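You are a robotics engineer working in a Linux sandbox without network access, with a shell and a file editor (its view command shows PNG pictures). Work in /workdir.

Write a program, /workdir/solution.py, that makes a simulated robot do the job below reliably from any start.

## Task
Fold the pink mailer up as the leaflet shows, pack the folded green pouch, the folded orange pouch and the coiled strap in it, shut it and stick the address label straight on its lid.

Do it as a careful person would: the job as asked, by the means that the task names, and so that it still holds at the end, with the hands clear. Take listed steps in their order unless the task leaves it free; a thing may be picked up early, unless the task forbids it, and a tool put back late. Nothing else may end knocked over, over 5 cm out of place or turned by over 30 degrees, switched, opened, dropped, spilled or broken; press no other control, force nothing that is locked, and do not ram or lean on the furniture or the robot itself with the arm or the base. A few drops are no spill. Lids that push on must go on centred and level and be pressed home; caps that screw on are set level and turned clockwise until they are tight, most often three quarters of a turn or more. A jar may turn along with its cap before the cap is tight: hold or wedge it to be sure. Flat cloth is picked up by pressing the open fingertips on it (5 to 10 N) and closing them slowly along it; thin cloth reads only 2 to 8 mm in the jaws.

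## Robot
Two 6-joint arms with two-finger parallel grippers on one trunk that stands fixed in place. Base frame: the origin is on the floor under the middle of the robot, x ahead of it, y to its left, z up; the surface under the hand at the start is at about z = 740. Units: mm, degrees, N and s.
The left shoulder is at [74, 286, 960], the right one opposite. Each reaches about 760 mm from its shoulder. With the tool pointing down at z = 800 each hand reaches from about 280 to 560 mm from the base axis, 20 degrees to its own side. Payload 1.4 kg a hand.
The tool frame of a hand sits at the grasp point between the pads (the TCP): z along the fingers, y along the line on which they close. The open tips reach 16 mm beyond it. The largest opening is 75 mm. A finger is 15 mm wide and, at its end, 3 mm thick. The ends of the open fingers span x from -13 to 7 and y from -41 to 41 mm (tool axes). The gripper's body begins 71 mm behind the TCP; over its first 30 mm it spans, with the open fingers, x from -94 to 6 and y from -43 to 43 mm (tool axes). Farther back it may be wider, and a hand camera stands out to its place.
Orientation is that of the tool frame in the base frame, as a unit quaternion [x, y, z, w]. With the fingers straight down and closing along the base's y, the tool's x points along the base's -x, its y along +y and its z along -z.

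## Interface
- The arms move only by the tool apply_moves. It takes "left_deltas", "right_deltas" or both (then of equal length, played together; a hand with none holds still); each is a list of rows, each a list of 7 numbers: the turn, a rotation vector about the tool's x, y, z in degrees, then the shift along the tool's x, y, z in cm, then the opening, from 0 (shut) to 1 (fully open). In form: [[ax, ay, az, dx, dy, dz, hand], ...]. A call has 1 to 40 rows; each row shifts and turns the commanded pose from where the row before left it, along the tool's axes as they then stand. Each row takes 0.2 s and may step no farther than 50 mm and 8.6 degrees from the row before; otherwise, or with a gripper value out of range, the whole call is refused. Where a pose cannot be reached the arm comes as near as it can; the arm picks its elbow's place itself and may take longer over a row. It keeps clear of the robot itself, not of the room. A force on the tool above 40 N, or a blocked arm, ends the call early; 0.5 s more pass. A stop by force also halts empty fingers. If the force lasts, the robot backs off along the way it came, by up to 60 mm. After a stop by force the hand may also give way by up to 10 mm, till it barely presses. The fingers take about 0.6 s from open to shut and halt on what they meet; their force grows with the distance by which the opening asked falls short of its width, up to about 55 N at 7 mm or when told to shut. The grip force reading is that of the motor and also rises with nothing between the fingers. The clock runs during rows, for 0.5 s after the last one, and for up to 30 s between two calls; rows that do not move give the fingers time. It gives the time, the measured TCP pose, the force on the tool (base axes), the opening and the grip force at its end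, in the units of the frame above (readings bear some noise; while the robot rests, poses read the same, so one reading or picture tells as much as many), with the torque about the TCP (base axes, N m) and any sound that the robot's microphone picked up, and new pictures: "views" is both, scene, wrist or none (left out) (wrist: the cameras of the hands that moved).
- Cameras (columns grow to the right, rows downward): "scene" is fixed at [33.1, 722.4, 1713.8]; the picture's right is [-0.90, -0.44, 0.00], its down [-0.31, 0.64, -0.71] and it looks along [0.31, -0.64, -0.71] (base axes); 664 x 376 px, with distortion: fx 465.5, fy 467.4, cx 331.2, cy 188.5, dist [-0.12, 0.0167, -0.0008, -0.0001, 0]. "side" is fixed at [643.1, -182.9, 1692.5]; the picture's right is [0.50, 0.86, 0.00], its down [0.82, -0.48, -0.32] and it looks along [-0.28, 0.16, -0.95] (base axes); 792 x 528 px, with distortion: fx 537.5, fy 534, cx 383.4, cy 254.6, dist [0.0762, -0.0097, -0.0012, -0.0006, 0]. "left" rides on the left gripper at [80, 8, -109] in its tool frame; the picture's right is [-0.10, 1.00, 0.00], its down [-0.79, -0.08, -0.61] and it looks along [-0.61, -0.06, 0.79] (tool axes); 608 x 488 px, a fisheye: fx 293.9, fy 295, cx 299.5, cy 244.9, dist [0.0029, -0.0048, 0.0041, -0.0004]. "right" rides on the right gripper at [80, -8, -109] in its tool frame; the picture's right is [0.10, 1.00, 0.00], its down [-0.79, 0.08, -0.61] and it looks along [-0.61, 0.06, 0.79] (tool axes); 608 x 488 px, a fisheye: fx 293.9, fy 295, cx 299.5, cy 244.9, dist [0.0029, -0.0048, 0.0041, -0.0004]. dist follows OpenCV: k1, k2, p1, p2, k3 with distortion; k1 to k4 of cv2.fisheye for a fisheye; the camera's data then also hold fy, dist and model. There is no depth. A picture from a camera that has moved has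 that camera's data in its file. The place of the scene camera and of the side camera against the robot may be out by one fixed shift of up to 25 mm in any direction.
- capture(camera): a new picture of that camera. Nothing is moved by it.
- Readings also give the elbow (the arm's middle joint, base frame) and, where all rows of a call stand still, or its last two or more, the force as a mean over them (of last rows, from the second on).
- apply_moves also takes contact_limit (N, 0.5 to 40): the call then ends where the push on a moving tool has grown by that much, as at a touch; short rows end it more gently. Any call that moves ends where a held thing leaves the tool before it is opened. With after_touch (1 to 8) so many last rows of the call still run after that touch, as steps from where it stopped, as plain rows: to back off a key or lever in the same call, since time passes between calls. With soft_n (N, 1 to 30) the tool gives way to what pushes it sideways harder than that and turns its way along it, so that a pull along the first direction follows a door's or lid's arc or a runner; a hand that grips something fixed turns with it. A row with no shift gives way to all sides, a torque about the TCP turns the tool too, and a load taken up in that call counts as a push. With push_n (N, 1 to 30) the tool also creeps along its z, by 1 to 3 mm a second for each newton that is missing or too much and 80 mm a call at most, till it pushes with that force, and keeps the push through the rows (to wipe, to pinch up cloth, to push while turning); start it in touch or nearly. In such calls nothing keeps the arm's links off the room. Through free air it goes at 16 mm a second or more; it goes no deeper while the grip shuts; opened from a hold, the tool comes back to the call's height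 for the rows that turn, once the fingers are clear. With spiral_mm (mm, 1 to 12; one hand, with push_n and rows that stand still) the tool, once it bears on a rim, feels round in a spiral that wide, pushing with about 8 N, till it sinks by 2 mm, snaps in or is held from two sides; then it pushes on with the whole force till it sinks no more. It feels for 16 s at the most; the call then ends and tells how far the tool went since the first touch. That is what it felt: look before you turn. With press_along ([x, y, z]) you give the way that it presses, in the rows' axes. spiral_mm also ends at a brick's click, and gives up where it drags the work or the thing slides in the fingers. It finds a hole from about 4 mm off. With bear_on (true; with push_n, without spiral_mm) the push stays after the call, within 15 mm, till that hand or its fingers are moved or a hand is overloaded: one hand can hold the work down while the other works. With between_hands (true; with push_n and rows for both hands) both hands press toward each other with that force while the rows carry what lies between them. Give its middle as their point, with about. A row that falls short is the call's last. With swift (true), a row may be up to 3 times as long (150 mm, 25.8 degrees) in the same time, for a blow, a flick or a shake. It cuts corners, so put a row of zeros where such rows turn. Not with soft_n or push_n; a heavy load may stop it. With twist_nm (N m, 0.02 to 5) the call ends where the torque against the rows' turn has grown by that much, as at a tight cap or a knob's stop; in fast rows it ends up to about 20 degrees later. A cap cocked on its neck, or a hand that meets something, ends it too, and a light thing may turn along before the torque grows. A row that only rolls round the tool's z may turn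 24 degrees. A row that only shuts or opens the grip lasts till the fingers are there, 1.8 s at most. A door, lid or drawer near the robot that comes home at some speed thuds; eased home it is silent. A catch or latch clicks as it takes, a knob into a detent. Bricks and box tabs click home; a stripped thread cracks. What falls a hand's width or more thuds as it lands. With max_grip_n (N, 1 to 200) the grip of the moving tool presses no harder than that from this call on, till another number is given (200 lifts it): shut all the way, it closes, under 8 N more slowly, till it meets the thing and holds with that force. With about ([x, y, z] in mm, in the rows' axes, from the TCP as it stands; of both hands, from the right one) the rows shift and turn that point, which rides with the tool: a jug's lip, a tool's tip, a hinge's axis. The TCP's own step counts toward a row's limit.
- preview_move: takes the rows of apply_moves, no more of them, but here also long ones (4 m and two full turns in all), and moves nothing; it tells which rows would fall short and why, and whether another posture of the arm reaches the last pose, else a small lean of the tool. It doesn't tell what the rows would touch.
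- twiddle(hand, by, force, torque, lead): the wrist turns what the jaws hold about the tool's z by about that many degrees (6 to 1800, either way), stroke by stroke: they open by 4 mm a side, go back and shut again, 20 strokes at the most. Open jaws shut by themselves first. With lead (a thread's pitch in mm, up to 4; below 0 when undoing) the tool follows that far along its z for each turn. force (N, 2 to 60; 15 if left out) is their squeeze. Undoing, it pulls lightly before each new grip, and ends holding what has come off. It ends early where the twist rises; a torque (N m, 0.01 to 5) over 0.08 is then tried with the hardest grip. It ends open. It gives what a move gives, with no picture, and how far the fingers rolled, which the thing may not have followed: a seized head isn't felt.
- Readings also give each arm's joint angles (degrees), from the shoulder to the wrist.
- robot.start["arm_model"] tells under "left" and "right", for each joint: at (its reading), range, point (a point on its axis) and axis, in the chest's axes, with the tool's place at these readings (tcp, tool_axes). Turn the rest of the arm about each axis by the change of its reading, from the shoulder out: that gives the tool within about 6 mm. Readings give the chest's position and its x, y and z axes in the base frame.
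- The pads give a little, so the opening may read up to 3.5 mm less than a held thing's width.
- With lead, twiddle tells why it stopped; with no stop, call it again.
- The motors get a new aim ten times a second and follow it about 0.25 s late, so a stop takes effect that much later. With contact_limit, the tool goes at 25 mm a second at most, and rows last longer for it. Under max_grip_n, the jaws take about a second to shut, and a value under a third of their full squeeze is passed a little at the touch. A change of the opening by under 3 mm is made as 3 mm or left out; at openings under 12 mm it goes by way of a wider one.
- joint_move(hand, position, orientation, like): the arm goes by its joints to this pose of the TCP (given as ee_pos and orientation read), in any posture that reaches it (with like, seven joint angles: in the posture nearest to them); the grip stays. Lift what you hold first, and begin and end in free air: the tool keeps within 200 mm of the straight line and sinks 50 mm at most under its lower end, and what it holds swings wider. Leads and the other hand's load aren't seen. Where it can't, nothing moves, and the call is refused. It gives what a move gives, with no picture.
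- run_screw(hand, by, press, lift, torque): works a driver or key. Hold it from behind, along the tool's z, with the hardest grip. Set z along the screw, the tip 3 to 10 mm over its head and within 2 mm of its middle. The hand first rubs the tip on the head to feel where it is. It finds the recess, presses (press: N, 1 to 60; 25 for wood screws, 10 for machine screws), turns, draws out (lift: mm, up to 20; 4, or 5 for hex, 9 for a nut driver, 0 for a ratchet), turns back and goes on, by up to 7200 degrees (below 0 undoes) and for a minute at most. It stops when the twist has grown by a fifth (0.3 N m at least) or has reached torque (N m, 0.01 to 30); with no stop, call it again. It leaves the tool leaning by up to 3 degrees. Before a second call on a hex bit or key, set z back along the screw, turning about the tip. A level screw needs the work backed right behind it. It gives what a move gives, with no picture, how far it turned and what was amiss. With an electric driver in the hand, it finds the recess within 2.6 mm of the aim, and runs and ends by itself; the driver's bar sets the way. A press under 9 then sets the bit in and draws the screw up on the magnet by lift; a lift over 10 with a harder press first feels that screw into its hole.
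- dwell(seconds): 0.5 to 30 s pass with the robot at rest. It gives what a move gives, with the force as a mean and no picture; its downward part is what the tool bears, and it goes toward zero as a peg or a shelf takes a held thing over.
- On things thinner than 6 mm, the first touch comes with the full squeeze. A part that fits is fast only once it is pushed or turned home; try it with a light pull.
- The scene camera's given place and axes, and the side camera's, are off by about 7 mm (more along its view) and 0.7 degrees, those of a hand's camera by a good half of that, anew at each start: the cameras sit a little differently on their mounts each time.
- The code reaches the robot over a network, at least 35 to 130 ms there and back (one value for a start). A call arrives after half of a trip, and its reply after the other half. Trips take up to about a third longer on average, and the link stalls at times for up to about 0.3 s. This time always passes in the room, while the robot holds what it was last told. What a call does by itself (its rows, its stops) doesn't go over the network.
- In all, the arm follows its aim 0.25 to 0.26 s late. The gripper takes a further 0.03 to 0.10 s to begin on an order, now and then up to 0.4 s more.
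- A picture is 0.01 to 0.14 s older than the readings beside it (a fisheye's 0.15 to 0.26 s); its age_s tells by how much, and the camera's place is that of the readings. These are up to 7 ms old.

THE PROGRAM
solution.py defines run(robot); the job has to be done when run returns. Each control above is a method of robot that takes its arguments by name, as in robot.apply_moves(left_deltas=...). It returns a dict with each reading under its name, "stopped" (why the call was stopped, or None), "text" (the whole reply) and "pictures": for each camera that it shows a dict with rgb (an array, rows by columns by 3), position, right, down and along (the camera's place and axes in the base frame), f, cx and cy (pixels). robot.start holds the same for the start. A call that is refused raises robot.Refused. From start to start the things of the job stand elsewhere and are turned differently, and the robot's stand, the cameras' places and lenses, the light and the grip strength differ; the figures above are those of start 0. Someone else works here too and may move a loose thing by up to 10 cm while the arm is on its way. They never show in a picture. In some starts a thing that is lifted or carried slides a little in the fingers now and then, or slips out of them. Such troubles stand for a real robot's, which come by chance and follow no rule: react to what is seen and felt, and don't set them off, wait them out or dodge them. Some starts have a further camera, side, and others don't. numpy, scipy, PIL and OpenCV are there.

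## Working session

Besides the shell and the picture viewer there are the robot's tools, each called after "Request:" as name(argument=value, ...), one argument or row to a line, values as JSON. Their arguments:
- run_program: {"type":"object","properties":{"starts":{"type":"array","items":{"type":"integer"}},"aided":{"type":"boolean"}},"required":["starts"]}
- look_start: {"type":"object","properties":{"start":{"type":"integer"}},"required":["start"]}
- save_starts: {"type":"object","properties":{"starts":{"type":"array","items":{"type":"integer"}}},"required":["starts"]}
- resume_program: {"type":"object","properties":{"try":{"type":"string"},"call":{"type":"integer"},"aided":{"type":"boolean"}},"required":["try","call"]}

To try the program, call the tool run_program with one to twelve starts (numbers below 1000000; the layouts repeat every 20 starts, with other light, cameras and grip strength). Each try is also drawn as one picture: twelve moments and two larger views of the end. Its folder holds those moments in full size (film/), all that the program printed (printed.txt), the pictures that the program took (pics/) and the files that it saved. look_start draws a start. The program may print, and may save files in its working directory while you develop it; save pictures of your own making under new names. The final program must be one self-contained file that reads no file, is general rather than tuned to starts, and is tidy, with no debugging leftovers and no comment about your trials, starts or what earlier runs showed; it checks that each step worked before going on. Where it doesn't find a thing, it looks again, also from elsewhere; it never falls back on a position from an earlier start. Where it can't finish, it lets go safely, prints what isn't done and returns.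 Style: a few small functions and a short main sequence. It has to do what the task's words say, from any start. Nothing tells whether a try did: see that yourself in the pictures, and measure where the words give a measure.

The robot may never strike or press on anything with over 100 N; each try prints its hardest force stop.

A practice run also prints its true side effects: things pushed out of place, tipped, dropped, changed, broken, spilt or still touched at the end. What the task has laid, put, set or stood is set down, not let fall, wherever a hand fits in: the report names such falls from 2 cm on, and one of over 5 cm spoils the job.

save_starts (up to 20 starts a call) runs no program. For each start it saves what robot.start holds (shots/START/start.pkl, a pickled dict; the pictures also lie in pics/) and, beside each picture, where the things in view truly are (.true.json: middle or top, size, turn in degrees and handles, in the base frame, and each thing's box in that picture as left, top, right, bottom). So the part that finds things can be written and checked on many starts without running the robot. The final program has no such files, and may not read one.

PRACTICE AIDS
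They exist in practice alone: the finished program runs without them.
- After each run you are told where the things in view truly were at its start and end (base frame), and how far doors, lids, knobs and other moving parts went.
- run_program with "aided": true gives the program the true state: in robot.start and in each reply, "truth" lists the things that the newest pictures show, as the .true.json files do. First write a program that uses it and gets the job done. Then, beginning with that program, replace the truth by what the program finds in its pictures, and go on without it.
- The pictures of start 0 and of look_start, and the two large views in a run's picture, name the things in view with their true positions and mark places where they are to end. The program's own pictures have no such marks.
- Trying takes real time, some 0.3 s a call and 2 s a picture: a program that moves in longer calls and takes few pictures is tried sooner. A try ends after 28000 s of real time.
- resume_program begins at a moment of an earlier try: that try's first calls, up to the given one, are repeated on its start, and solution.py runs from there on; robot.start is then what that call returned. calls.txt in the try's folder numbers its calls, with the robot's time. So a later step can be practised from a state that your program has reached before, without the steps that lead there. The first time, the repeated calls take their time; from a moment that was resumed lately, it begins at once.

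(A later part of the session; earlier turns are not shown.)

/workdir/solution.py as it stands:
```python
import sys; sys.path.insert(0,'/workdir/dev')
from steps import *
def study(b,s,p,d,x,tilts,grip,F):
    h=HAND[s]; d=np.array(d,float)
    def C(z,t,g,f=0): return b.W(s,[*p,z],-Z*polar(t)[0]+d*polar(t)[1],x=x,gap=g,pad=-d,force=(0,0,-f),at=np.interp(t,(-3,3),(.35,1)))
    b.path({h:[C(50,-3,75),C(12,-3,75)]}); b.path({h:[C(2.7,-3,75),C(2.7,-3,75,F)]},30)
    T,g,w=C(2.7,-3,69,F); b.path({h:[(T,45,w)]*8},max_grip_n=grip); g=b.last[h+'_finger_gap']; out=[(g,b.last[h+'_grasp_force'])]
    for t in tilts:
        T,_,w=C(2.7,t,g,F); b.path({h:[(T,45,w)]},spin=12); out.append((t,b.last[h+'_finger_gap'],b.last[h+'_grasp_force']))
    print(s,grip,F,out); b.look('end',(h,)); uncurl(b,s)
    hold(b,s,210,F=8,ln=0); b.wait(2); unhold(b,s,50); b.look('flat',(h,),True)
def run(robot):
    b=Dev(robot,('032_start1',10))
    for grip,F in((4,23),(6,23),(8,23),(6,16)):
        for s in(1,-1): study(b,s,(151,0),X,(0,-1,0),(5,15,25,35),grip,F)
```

```bash
cd /workdir; ls; ls dev tmp | head -100; wc -l dev/*.py solution.py
```

```text
dev
pics
runs
shots
solution.py
start0
tmp
dev:
__pycache__
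cal.py
cal_1.pkl
cal_2.pkl
dry.py
exp.py
flat.py
lib.py
steps.py

tmp:
cal.pkl
cam.py
dry_start1
lay.py
leaf.png
log.sh
m_scene.png
m_side.png
mont.py
o.png
ortho.png
show.py
t1.py
t2.py
t3.py
t4.py
t5.py
t6.py
t7.py
t8.py
zoom.py
   75 dev/cal.py
   57 dev/dry.py
  115 dev/exp.py
   51 dev/flat.py
  133 dev/lib.py
  125 dev/steps.py
   15 solution.py
  571 total
```

```bash
cd /workdir; cat dev/lib.py dev/cal.py dev/exp.py
```

```text
import numpy as np, cv2, pickle, os
from scipy.spatial.transform import Rotation as Rot
np.set_printoptions(precision=1, suppress=True, linewidth=200)
HANDS = ('left', 'right')
def unit(v):
    v = np.asarray(v, float); return v/np.linalg.norm(v)
def rot(axis, deg):
    x, y, z = unit(axis); a = np.radians(deg)
    K = np.array([[0,-z,y],[z,0,-x],[-y,x,0]])
    return np.eye(3)+np.sin(a)*K+(1-np.cos(a))*K@K
def pose(R=None, p=(0,0,0)):
    T = np.eye(4); T[:3,3] = p
    if R is not None: T[:3,:3] = R
    return T
def inv(T): return pose(T[:3,:3].T, -T[:3,:3].T@T[:3,3])
def tf(T, P): return np.asarray(P, float)@T[:3,:3].T+T[:3,3]
def turn_about(point, axis, deg):
    R = rot(axis, deg); return pose(R, np.asarray(point)-R@point)
def rotvec(R): return np.degrees(Rot.from_matrix(R).as_rotvec())
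def expm(x): return pose(Rot.from_rotvec(np.radians(x[3:6])).as_matrix(), x[:3])
def blend(A, B, s):
    return pose(A[:3,:3]@Rot.from_rotvec(np.radians(rotvec(A[:3,:3].T@B[:3,:3]))*s).as_matrix(), A[:3,3]*(1-s)+B[:3,3]*s)
DOWN = np.diag([-1.,1,-1])
X, Y, Z = np.eye(3)
J = [0,1,3,4,5,6]
class Arm:
    def __init__(self, start, hand):
        m = start['arm_model'][hand]
        C = pose(np.array(start['chest axes']).T, start['chest position'])
        self.at = np.array(m['at'])[J]; self.range = np.array(m['range'])[J]
        self.point = tf(C, np.array(m['point'])[J]); self.axis = np.array([unit(C[:3,:3]@m['axis'][j]) for j in J])
        self.tool = read_pose(start, hand); self.base = np.eye(4)
    def fk(self, q, jac=False):
        T = self.base; P=[]; A=[]
        for p, a, d in zip(self.point, self.axis, np.asarray(q)-self.at):
            P.append(tf(T,p)); A.append(T[:3,:3]@a)
            T = T@turn_about(p, a, d)
        T = T@self.tool
        if not jac: return T
        P=np.array(P);A=np.array(A)
        return T, np.vstack([np.cross(A, T[:3,3]-P).T*np.pi/180, A.T]), P, A
    def ik(self, T, q=None):
        if q is None:
            d = T[:3,3]-120*T[:3,2]-self.point[0]
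            q = np.array([np.degrees(np.arctan2(d[1],d[0]))*self.axis[0][2], 30, 90, 50, 90, 0.])
        q = np.array(q, float); W = np.array([1,1,1,3,3,3.])
        for _ in range(60):
            F, Jm, _, _ = self.fk(q, True)
            e = np.r_[T[:3,3]-F[:3,3], rotvec(T[:3,:3]@F[:3,:3].T)]*W
            if np.abs(e).max() < 0.05: break
            A = Jm*W[:,None]
            dq = np.linalg.solve(A.T@A+0.05*np.eye(6), A.T@e)
            q = q+dq*min(1, 20/np.abs(dq).max())
        margin = np.minimum(q-self.range[:,0], self.range[:,1]-q).min()
        return q, (margin if np.abs(e).max() < 1 else -99)
def read_pose(r, h): return pose(Rot.from_quat(r[h+'_orientation']).as_matrix(), r[h+'_ee_pos'])
def cam_pose(c):
    R = np.array([c['right'], c['down'], c['along']], float).T
    u,_,v = np.linalg.svd(R)
    return pose(u@v, c['position'])
def project(c, P):
    """camera-frame points -> pixels"""
    x, y, z = np.moveaxis(np.asarray(P, float), -1, 0); k = c['dist']
    if c.get('model') == 'fisheye':
        r = np.hypot(x,y)+1e-9; t = np.arctan2(r,z); t2=t*t
        s = t*(1+t2*(k[0]+t2*(k[1]+t2*(k[2]+t2*k[3]))))/r
        u, v = x*s, y*s
    else:
        a, b = x/z, y/z; r2 = np.minimum(a*a+b*b, 2)
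        s = 1+r2*(k[0]+r2*(k[1]+r2*k[4]))
        u = a*s+2*k[2]*a*b+k[3]*(r2+2*a*a); v = b*s+k[2]*(r2+2*b*b)+2*k[3]*a*b
    return np.stack([c['f']*u+c['cx'], c['fy']*v+c['cy']], -1)
def rays(c, px):
    K = np.array([[c['f'],0,c['cx']],[0,c['fy'],c['cy']],[0,0,1.]]); px=np.asarray(px,float); sh=px.shape[:-1]; px=px.reshape(-1,2)
    if c.get('model') == 'fisheye':
        m = (px-[c['cx'],c['cy']])/[c['f'],c['fy']]; s = np.linalg.norm(m,axis=1)+1e-9; t=s.copy(); k=c['dist']
        for _ in range(6):
            t2=t*t; t = s/(1+t2*(k[0]+t2*(k[1]+t2*(k[2]+t2*k[3]))))
        d = np.c_[m/s[:,None]*np.sin(t)[:,None], np.cos(t)]
    else:
        d = np.c_[cv2.undistortPoints(px[:,None], K, np.array(c['dist'],float))[:,0], np.ones(len(px))]
        d /= np.linalg.norm(d,axis=1)[:,None]
    return d.reshape(*sh,3)
class Bot:
    def __init__(self, robot):
        self.robot = robot; self.last = robot.start; self.log=[]
        s0 = robot.start if 'arm_model' in robot.start else pickle.load(open('/workdir/shots/0/start.pkl','rb'))
        self.arm = {h: Arm(s0, h) for h in HANDS}
        self.cmd = {h: read_pose(robot.start, h) for h in HANDS}
        self.grip = {h: min(1,robot.start[h+'_finger_gap']/75) for h in HANDS}
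        self.n=0
    def q(self, h): return np.array(self.last[h+'_joint angles'])[J]
    def at(self, h): return read_pose(self.last, h)
    def rows(self, paths, grips=None, step=25, turn=7, **kw):
        """paths: {hand: [T...]} of equal length"""
        n = max(len(p) for p in paths.values()); seq = {h: [] for h in paths}; prev = {h: self.cmd[h] for h in paths}
        for i in range(n):
            nxt = {h: p[min(i,len(p)-1)] for h,p in paths.items()}
            m = int(max(1, *[np.ceil(max(np.linalg.norm(nxt[h][:3,3]-prev[h][:3,3])/step, np.linalg.norm(rotvec(prev[h][:3,:3].T@nxt[h][:3,:3]))/turn)-1e-6) for h in paths]))
            for h in paths: seq[h] += [blend(prev[h], nxt[h], (k+1)/m) for k in range(m)]
            prev = nxt
        for h,g in (grips or {}).items(): self.grip[h] = g
        N = len(next(iter(seq.values())))
        for i in range(0, N, 40):
            args = {}
            for h in seq:
                out = []
                for T in seq[h][i:i+40]:
                    D = inv(self.cmd[h])@T; self.cmd[h] = T
                    out.append([float(x) for x in (*rotvec(D[:3,:3]), *(D[:3,3]/10), self.grip[h])])
                args[h+'_deltas'] = out
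            r = self.last = self.robot.apply_moves(**args, **kw); self.n+=1
            short = 'out of reach' in r['text']
            extra = [l for l in r['text'].split('\n') if not l.startswith(('time_s','left_','right_','chest','left joints allow','right joints allow'))]
            if extra: print('  ..', extra)
            if r['stopped'] or short:
                print('  !!', r['stopped'])
                for h in seq: self.cmd[h] = self.at(h)
                break
        return r
    def go(self, h, T, grip=None, **kw):
        return self.rows({h: T if isinstance(T, list) else [T]}, None if grip is None else {h: grip}, **kw)
    def say(self, h, tag=''):
        A=self.at(h); C=self.cmd[h]
        print(f"[{self.n}] {tag} {h} at {A[:3,3]} err {A[:3,3]-C[:3,3]} {rotvec(A[:3,:3]@C[:3,:3].T)} F {np.array(self.last[h+'_ft_force'])} gap {self.last[h+'_finger_gap']} t {self.last['time_s']}")
    def snap(self, cam, tag=''):
        r = self.robot.capture(camera=cam); self.n+=1
        rec = dict(r['pictures'][cam]); rec.update(cam=cam, tag=tag, n=self.n, read={k:v for k,v in self.last.items() if k not in ('pictures','text','truth','arm_model')}, truth=r.get('truth'))
        pickle.dump(rec, open(f'snap_{self.n:04d}_{cam}.pkl','wb'))
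        return rec
def truth(r): return {t['name'].replace('pink mailer ',''): t for t in r['truth']}
def mailer_frame(r):
    m = truth(r)['pink mailer']; return pose(rot(Z, m['yaw']), [*m['centre'][:2], 740])
from flat import *
import copy
from scipy.optimize import least_squares
def edge_fit(c, img, C, P, T, radii, free=6, floor=0.05):
    """P points, T tangents (bright side on the left in the picture is decided by sign), C camera pose"""
def finger_edges(gap=75):
    E=[]
    for s in (-1,1):
        g=gap/2
        for a,b,inside in (((7,g+2.8,15),(7,g+6.6,-7),(7,g,0)),((7,g+.6,16),(7,g+2.2,16),(7,g+1,0)),((6,g,16),(-5,g,16),(7,g+3,0))):
            for t in np.linspace(0,1,8): E.append([np.array(a)*(1-t)+np.array(b)*t,np.subtract(b,a),inside]); E[-1]=np.array(E[-1])*[1,s,1]
    return np.array(E)
def find_fingers(cs):
    """camera pose in the true tool frame"""
    c=cs[0]; h=c['cam']
    K=np.mean([inv(read_pose(k['read'],h))@cam_pose(k) for k in cs],0); K=pose(Rot.from_matrix(K[:3,:3]).as_matrix(),K[:3,3])
    m=np.mean([magenta(k['rgb'])[0] for k in cs],0); E=finger_edges()
    def geom(d):
        Ki=inv(pose(None,d)@K); px=project(c,tf(Ki,E[:,0])); t=project(c,tf(Ki,E[:,0]+.01*E[:,1]))-px
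        n=np.c_[t[:,1],-t[:,0]]; n/=np.linalg.norm(n,axis=1)[:,None]
        n*=-np.sign(((project(c,tf(Ki,E[:,2]))-px)*n).sum(1))[:,None]
        return px,n
    def score(d,w):
        px,n=geom(d); v=grab(m,np.stack([px+w*n,px-w*n],1)); return np.mean(v[:,0]-v[:,1])
    g=np.arange(-12,12.1,2); best=max(([x,y,z] for x in g for y in g for z in g[::2]),key=lambda d:score(np.array(d),1.5))
    d=np.array(best,float)
    for _ in range(6):
        px,n=geom(d); pl=grab(m,px[:,None]+np.arange(-2.5,2.51,.5)[None,:,None]*n[:,None])
        lo=pl[:,:2].mean(1);hi=pl[:,-2:].mean(1); r=-(np.clip((pl-lo[:,None])/(hi-lo+1e-6)[:,None],0,1).sum(1)-5.5)*.5
        Jm=np.stack([((geom(d+e*.01)[0]-px)*n).sum(1)/.01 for e in np.eye(3)],1)
        d=d+np.linalg.lstsq(Jm,r,rcond=None)[0]
    return K,d,np.std(r)
def hand_mask(c,K,gap=75):
    im=np.zeros(c['rgb'].shape[:2],np.uint8); g=gap/2
    hulls=[[(x,s*y,z) for x,y,z in ((7,g,16),(7,g+3,16),(-7,g,16),(7,g+7,-9),(7,g+28,-50),(7,g+28,-75),(-94,g,-50),(-94,g+28,-50),(7,g,-75),(-94,g,-75))] for s in(-1,1)]
    hulls.append([(x,y,z) for x in(7,-94) for y in(-50,50) for z in(-62,-140)])
    for H in hulls:
        H=np.array(H,float); pts=(H[:,None,None]+np.linspace(0,1,5)[:,None]*(H[None,:,None]-H[:,None,None])).reshape(-1,3)
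        cv2.fillConvexPoly(im,cv2.convexHull(project(c,tf(inv(K),pts)).astype(np.int32)),1)
    y,x=np.indices(im.shape); im[np.hypot(x-c['cx'],y-c['cy'])>315]=1
    return cv2.dilate(im,np.ones((9,9)))
def grav(arm,q):
    T,Jm,P,A=arm.fk(q,True)
    coms=np.array([(P[1]+P[2])/2,(P[2]+P[3])/2,(P[3]+P[4])/2,P[5],tf(T,[-40,0,-100])]); m=np.array([1.3,1.0,.4,.35,.7])
    return np.array([0]+[A[j]@np.cross(((coms[j-1:]-P[j])*m[j-1:,None]).sum(0)/1000,[0,0,-9.81]) for j in range(1,6)])
SIG=np.array([2]*6+[3]*3+[.5]*3+[3]*3+[1]*3+[.1,.1,.5,.5,.5]); MEAN=np.r_[np.zeros(18),.05,0,.6,.5,0]
SOFT=57.3/np.array([72,72,68,10.3,10.5,10])
class Truer:
    def __init__(self,arm): self.arm=arm; self.x=MEAN.copy(); self.K=None; self.views=[]
    def parts(self,x): return pose(None,[350,0,740])@expm(x[12:18])@pose(None,[-350,0,-740]), expm(x[6:12])
    def true(self,q,x=None,g=None):
        x=self.x if x is None else x; g=grav(self.arm,q) if g is None else g; B,E=self.parts(x)
        return B@self.arm.fk(q+x[:6]+np.r_[0,x[18:]]*g)@E
    def command(self,T,q=None,load=None):
        B,E=self.parts(self.x); qt,m=self.arm.ik(inv(B)@T@inv(E),q)
        q=qt-self.x[:6]-np.r_[0,self.x[18:]]*grav(self.arm,qt-self.x[:6])
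        if load is not None and np.any(load):
            _,_,P,A=self.arm.fk(qt,True); q=q+SOFT*np.array([a@(np.cross((T[:3,3]-p)/1000,load[:3])+load[3:]) for p,a in zip(P,A)])
        m=min(np.minimum(q-self.arm.range[:,0],self.arm.range[:,1]-q).min(),99 if m>-99 else m)
        return self.arm.fk(q),q,m
    def solve(self):
        G=[grav(self.arm,q) for q,T in self.views]
        def err(x):
            return np.array([np.r_[E[:3,3],rotvec(E[:3,:3])] for E in (inv(T)@self.true(q,x,g) for (q,T),g in zip(self.views,G))])
        self.x=least_squares(lambda x:np.r_[(err(x)/[1,1,1,.25,.25,.25]).ravel(),(x-MEAN)/SIG],self.x,max_nfev=6).x
        return err(self.x)
BL=model(half)
def calibrate(arm,cs,M):
    t=Truer(arm); K,d,s=find_fingers(cs); t.K=pose(None,d)@K; mask=hand_mask(cs[0],t.K)
    for c in cs:
        h=c['cam']; T0=read_pose(c['read'],h); q=arm.ik(T0,np.array(c['read'][h+'_joint angles'])[J])[0]
        C,i=fit(c,inv(M)@cam_pose(c),*BL,mask=mask)
        if (i['ok']&(np.abs(i['r'])<1.5)).sum()>80: t.views.append((q,M@C@inv(t.K)))
    e=t.solve(); t.info=f'fingers {d} {s:.2f} views {len(t.views)} rms {np.sqrt((e**2).mean(0))} x {t.x}'
    return t
from cal import *
import sys, glob, re
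TIP=np.array([0.,0,16])
def aim(zdir,xhint):
    z=unit(zdir); x=unit(np.asarray(xhint,float)-z*np.dot(xhint,z)); return np.c_[x,np.cross(z,x),z]
def lean(toward,deg):
    return unit(toward)*np.sin(np.radians(deg))-Z*np.cos(np.radians(deg))
SHORT={'left ':'L','right ':'R','front ':'f','back ':'b','outer wall':'out','inner wall':'inn','wall top':'top','lid wing':'wing','tuck flap':'tuck'}
class Dev(Bot):
    def __init__(self,robot,resume=None):
        self.sn=int(re.search(r'start(\d+)',os.getcwd()).group(1)); sys.stdout=open('log.txt','w',buffering=1)
        super().__init__(robot)
        s0=pickle.load(open(f'/workdir/shots/{self.sn}/start.pkl','rb')); self.arm={h:Arm(s0,h) for h in HANDS}
        self.states={}; self.load={h:np.zeros(6) for h in HANDS}
        if resume:
            self.states={k:v for k,v in pickle.load(open(f'/workdir/runs/{resume[0]}/states.pkl','rb')).items() if k<=resume[1]}
            self.cmd,self.grip,self.goal,self.M,self.last=copy.deepcopy(self.states[resume[1]]); self.n=resume[1]; self.load=self.last.get('load',self.load)
        else: self.M=mailer_frame(robot.start)
        f=f'/workdir/dev/cal_{self.sn}.pkl'
        if not os.path.exists(f): pickle.dump(self.calib(),open(f,'wb'))
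        self.tr=pickle.load(open(f,'rb'))
        if not resume: self.goal={h:self.real(h) for h in HANDS}
    def calib(self):
        rng=np.random.default_rng(1); out={}
        park={'left':pose(DOWN,[300,380,960]),'right':pose(DOWN,[300,-380,960])}; self.rows({h:[park[h]] for h in HANDS})
        for h,sg in (('left',-1),('right',1)):
            cs=[]
            while len(cs)<10:
                p=tf(self.M,[sg*rng.uniform(-30,120),rng.uniform(-30,130),rng.uniform(60,160)]); az=np.degrees(np.arctan2(p[1]+sg*300,p[0]-60))
                T=pose(rot(Z,az)@rot(Y,rng.uniform(-40,8))@rot(X,rng.uniform(-30,30))@rot(Z,rng.uniform(-80,80))@DOWN,p)
                if p[0]<290 or min(self.arm[h].ik(blend(self.cmd[h],T,s))[1] for s in (.25,.5,.75,1))<6: continue
                self.go(h,T); self.go(h,T); cs.append(self.snap(h))
            self.go(h,park[h]); out[h]=calibrate(self.arm[h],cs,self.M); print(out[h].info)
        return out
    def save(self):
        if hasattr(self,'goal'):
            self.states[self.n]=copy.deepcopy((self.cmd,self.grip,self.goal,self.M,{**{k:v for k,v in self.last.items() if k not in('pictures','text')},'load':self.load})); pickle.dump(self.states,open('states.pkl','wb'))
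    def real(self,h): return self.tr[h].true(self.arm[h].ik(self.at(h),self.q(h))[0])
    def tool(self,R,p,tip=TIP): return self.M@pose(R,np.asarray(p,float)-R@np.asarray(tip,float))
    def move(self,paths,grips=None,step=25,turn=7,**kw):
        paths={h:(p if isinstance(p,list) else [p]) for h,p in paths.items()}; n=max(len(p) for p in paths.values())
        out={h:[] for h in paths}; q={h:self.q(h) for h in paths}; worst={h:99 for h in paths}
        for i in range(n):
            nxt={h:p[min(i,len(p)-1)] for h,p in paths.items()}
            m=int(max(1,*[np.ceil(max(np.linalg.norm(nxt[h][:3,3]-self.goal[h][:3,3])/step,np.linalg.norm(rotvec(self.goal[h][:3,:3].T@nxt[h][:3,:3]))/turn)-1e-6) for h in paths]))
            for h in paths:
                for k in range(m):
                    C,q[h],mg=self.tr[h].command(blend(self.goal[h],nxt[h],(k+1)/m),q[h]); out[h].append(C)
                    if mg<worst[h]: worst[h]=mg; wq=q[h]
                self.goal[h]=nxt[h]
        for h in paths:
            if worst[h]<2: print('  ?? margin',h,worst[h],wq)
            if worst[h]<-5: raise SystemExit
        r=self.rows(out,grips,step=48,turn=8.4,**kw)
        if r['stopped'] or 'out of reach' in r['text']:
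            for h in paths: self.goal[h]=self.real(h)
        self.save(); return r
    def tell(self,h,tag='',tip=TIP):
        A=inv(self.M)@self.real(h); G=inv(self.M)@self.goal[h]
        print(f"[{self.n}] {tag} {h[0]} tip {tf(A,tip)} err {tf(A,tip)-tf(G,tip)} {rotvec(A[:3,:3]@G[:3,:3].T)} F {self.M[:3,:3].T@self.last[h+'_ft_force']} gap {self.last[h+'_finger_gap']}")
    def look(self,tag='',cams=('side',),follow=False,only=None):
        T={}
        for c in cams: rec=self.snap(c,tag); T.update(truth(rec))
        m=T.get('pink mailer')
        def nm(k):
            for a,b_ in SHORT.items(): k=k.replace(a,b_)
            return k
        Mn=mailer_frame(rec) if m else self.M; D=inv(self.M)@Mn
        print(f"[{self.n}] {tag} t={self.last['time_s']} moved {D[:2,3]} {rotvec(D[:3,:3])[2]:.0f} z {m and m['centre'][2]} tilt {m and m['tilt']} |",' '.join(f"{nm(k)}={t['now']:.0f}" for k,t in sorted(T.items()) if 'now' in t and (abs(t['now'])>.5 if only is None else nm(k) in only)))
        if follow: self.M=Mn
        self.save(); return T
    def wait(self,s): self.last=self.robot.dwell(seconds=s); self.n+=1; self.save()

    def path(self,paths,speed=120,spin=35,**kw):
        """paths: {hand: [(T,gap)...]} ; gap in mm or None"""
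        paths={h:(p if isinstance(p,list) else [p]) for h,p in paths.items()}; n=max(map(len,paths.values()))
        seq={h:[] for h in paths}; gap={h:self.grip[h]*75 for h in paths}; q={h:self.q(h) for h in paths}; worst={h:(99,0) for h in paths}
        for i in range(n):
            nxt={h:p[min(i,len(p)-1)] for h,p in paths.items()}
            m=int(max(1,*[np.ceil(max(np.linalg.norm(nxt[h][0][:3,3]-self.goal[h][:3,3])*5/speed,np.linalg.norm(rotvec(self.goal[h][:3,:3].T@nxt[h][0][:3,:3]))*5/spin,np.linalg.norm((nxt[h][2][:3] if len(nxt[h])>2 else 0)-self.load[h][:3])/3)-1e-6) for h in paths]))
            for h,(T,g,*w) in nxt.items():
                g=gap[h] if g is None else g; w=w[0] if w else np.zeros(6)
                for k in range(1,m+1):
                    C,q[h],mg=self.tr[h].command(blend(self.goal[h],T,k/m),q[h],self.load[h]+(w-self.load[h])*k/m); seq[h].append((C,gap[h]+(g-gap[h])*k/m))
                    if mg<worst[h][0]: worst[h]=(mg,q[h],i)
                self.goal[h]=T; gap[h]=g; self.load[h]=w
        for h in paths:
            if worst[h][0]<7: print('  ?? margin',self.n,h,*worst[h])
            if worst[h][0]<-5 and getattr(self,"strict",True): raise SystemExit
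        for i in range(0,len(seq[h]),40):
            args={}
            for h in seq:
                rows=args[h+'_deltas']=[]
                for C,g in seq[h][i:i+40]:
                    D=inv(self.cmd[h])@C; self.cmd[h]=C; self.grip[h]=float(np.clip(g/75,0,1))
                    rows.append([float(x) for x in (*rotvec(D[:3,:3]),*(D[:3,3]/10),self.grip[h])])
            r=self.last=self.robot.apply_moves(**args,**kw); self.n+=1
            extra=[l[:200] for l in r['text'].split('\n') if l and not l.startswith(('time_s','left_','right_','chest','left joints allow','right joints allow','stops so far'))]
            if extra: print('  ..',self.n,extra)
            if r['stopped'] or 'out of reach' in r['text']:
                print('  !!',r['stopped'])
                for h in seq: self.cmd[h]=self.at(h); self.goal[h]=self.real(h); self.load[h]=np.zeros(6)
                break
        self.save(); return r
    def W(self,s,p,z,x=(0,-1,0),gap=0,pad=None,M=None,depth=0,force=(0,0,0),at=None):
        """way point: fingertip at p in the mailer frame, mirrored for s=-1"""
        m=np.array([s,1,1.]); R=aim(m*z,m*x); tip=np.array([0,0,16.-depth])
        if pad is not None: tip[1]=gap/2*np.sign(R[:,1]@(m*pad))
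        M=self.M if M is None else M; T=M@pose(R,m*p-R@tip); F=M[:3,:3]@(m*force)
        return T,gap,np.r_[F,np.cross(T[:3,:3]@(tip*[1,1 if at is None else at,1])/1000,F)]
    def back(self,h,d,gap=None): return self.goal[h]@pose(None,[0,0,-d]),gap
    def up(self,h,d,gap=None): return pose(None,[0,0,d])@self.goal[h],gap
HAND={1:'right',-1:'left'}
def L(u,v=0): return unit([np.tan(np.radians(u)),np.tan(np.radians(v)),-1])
def polar(a): return np.array([np.cos(np.radians(a)),np.sin(np.radians(a))])
```

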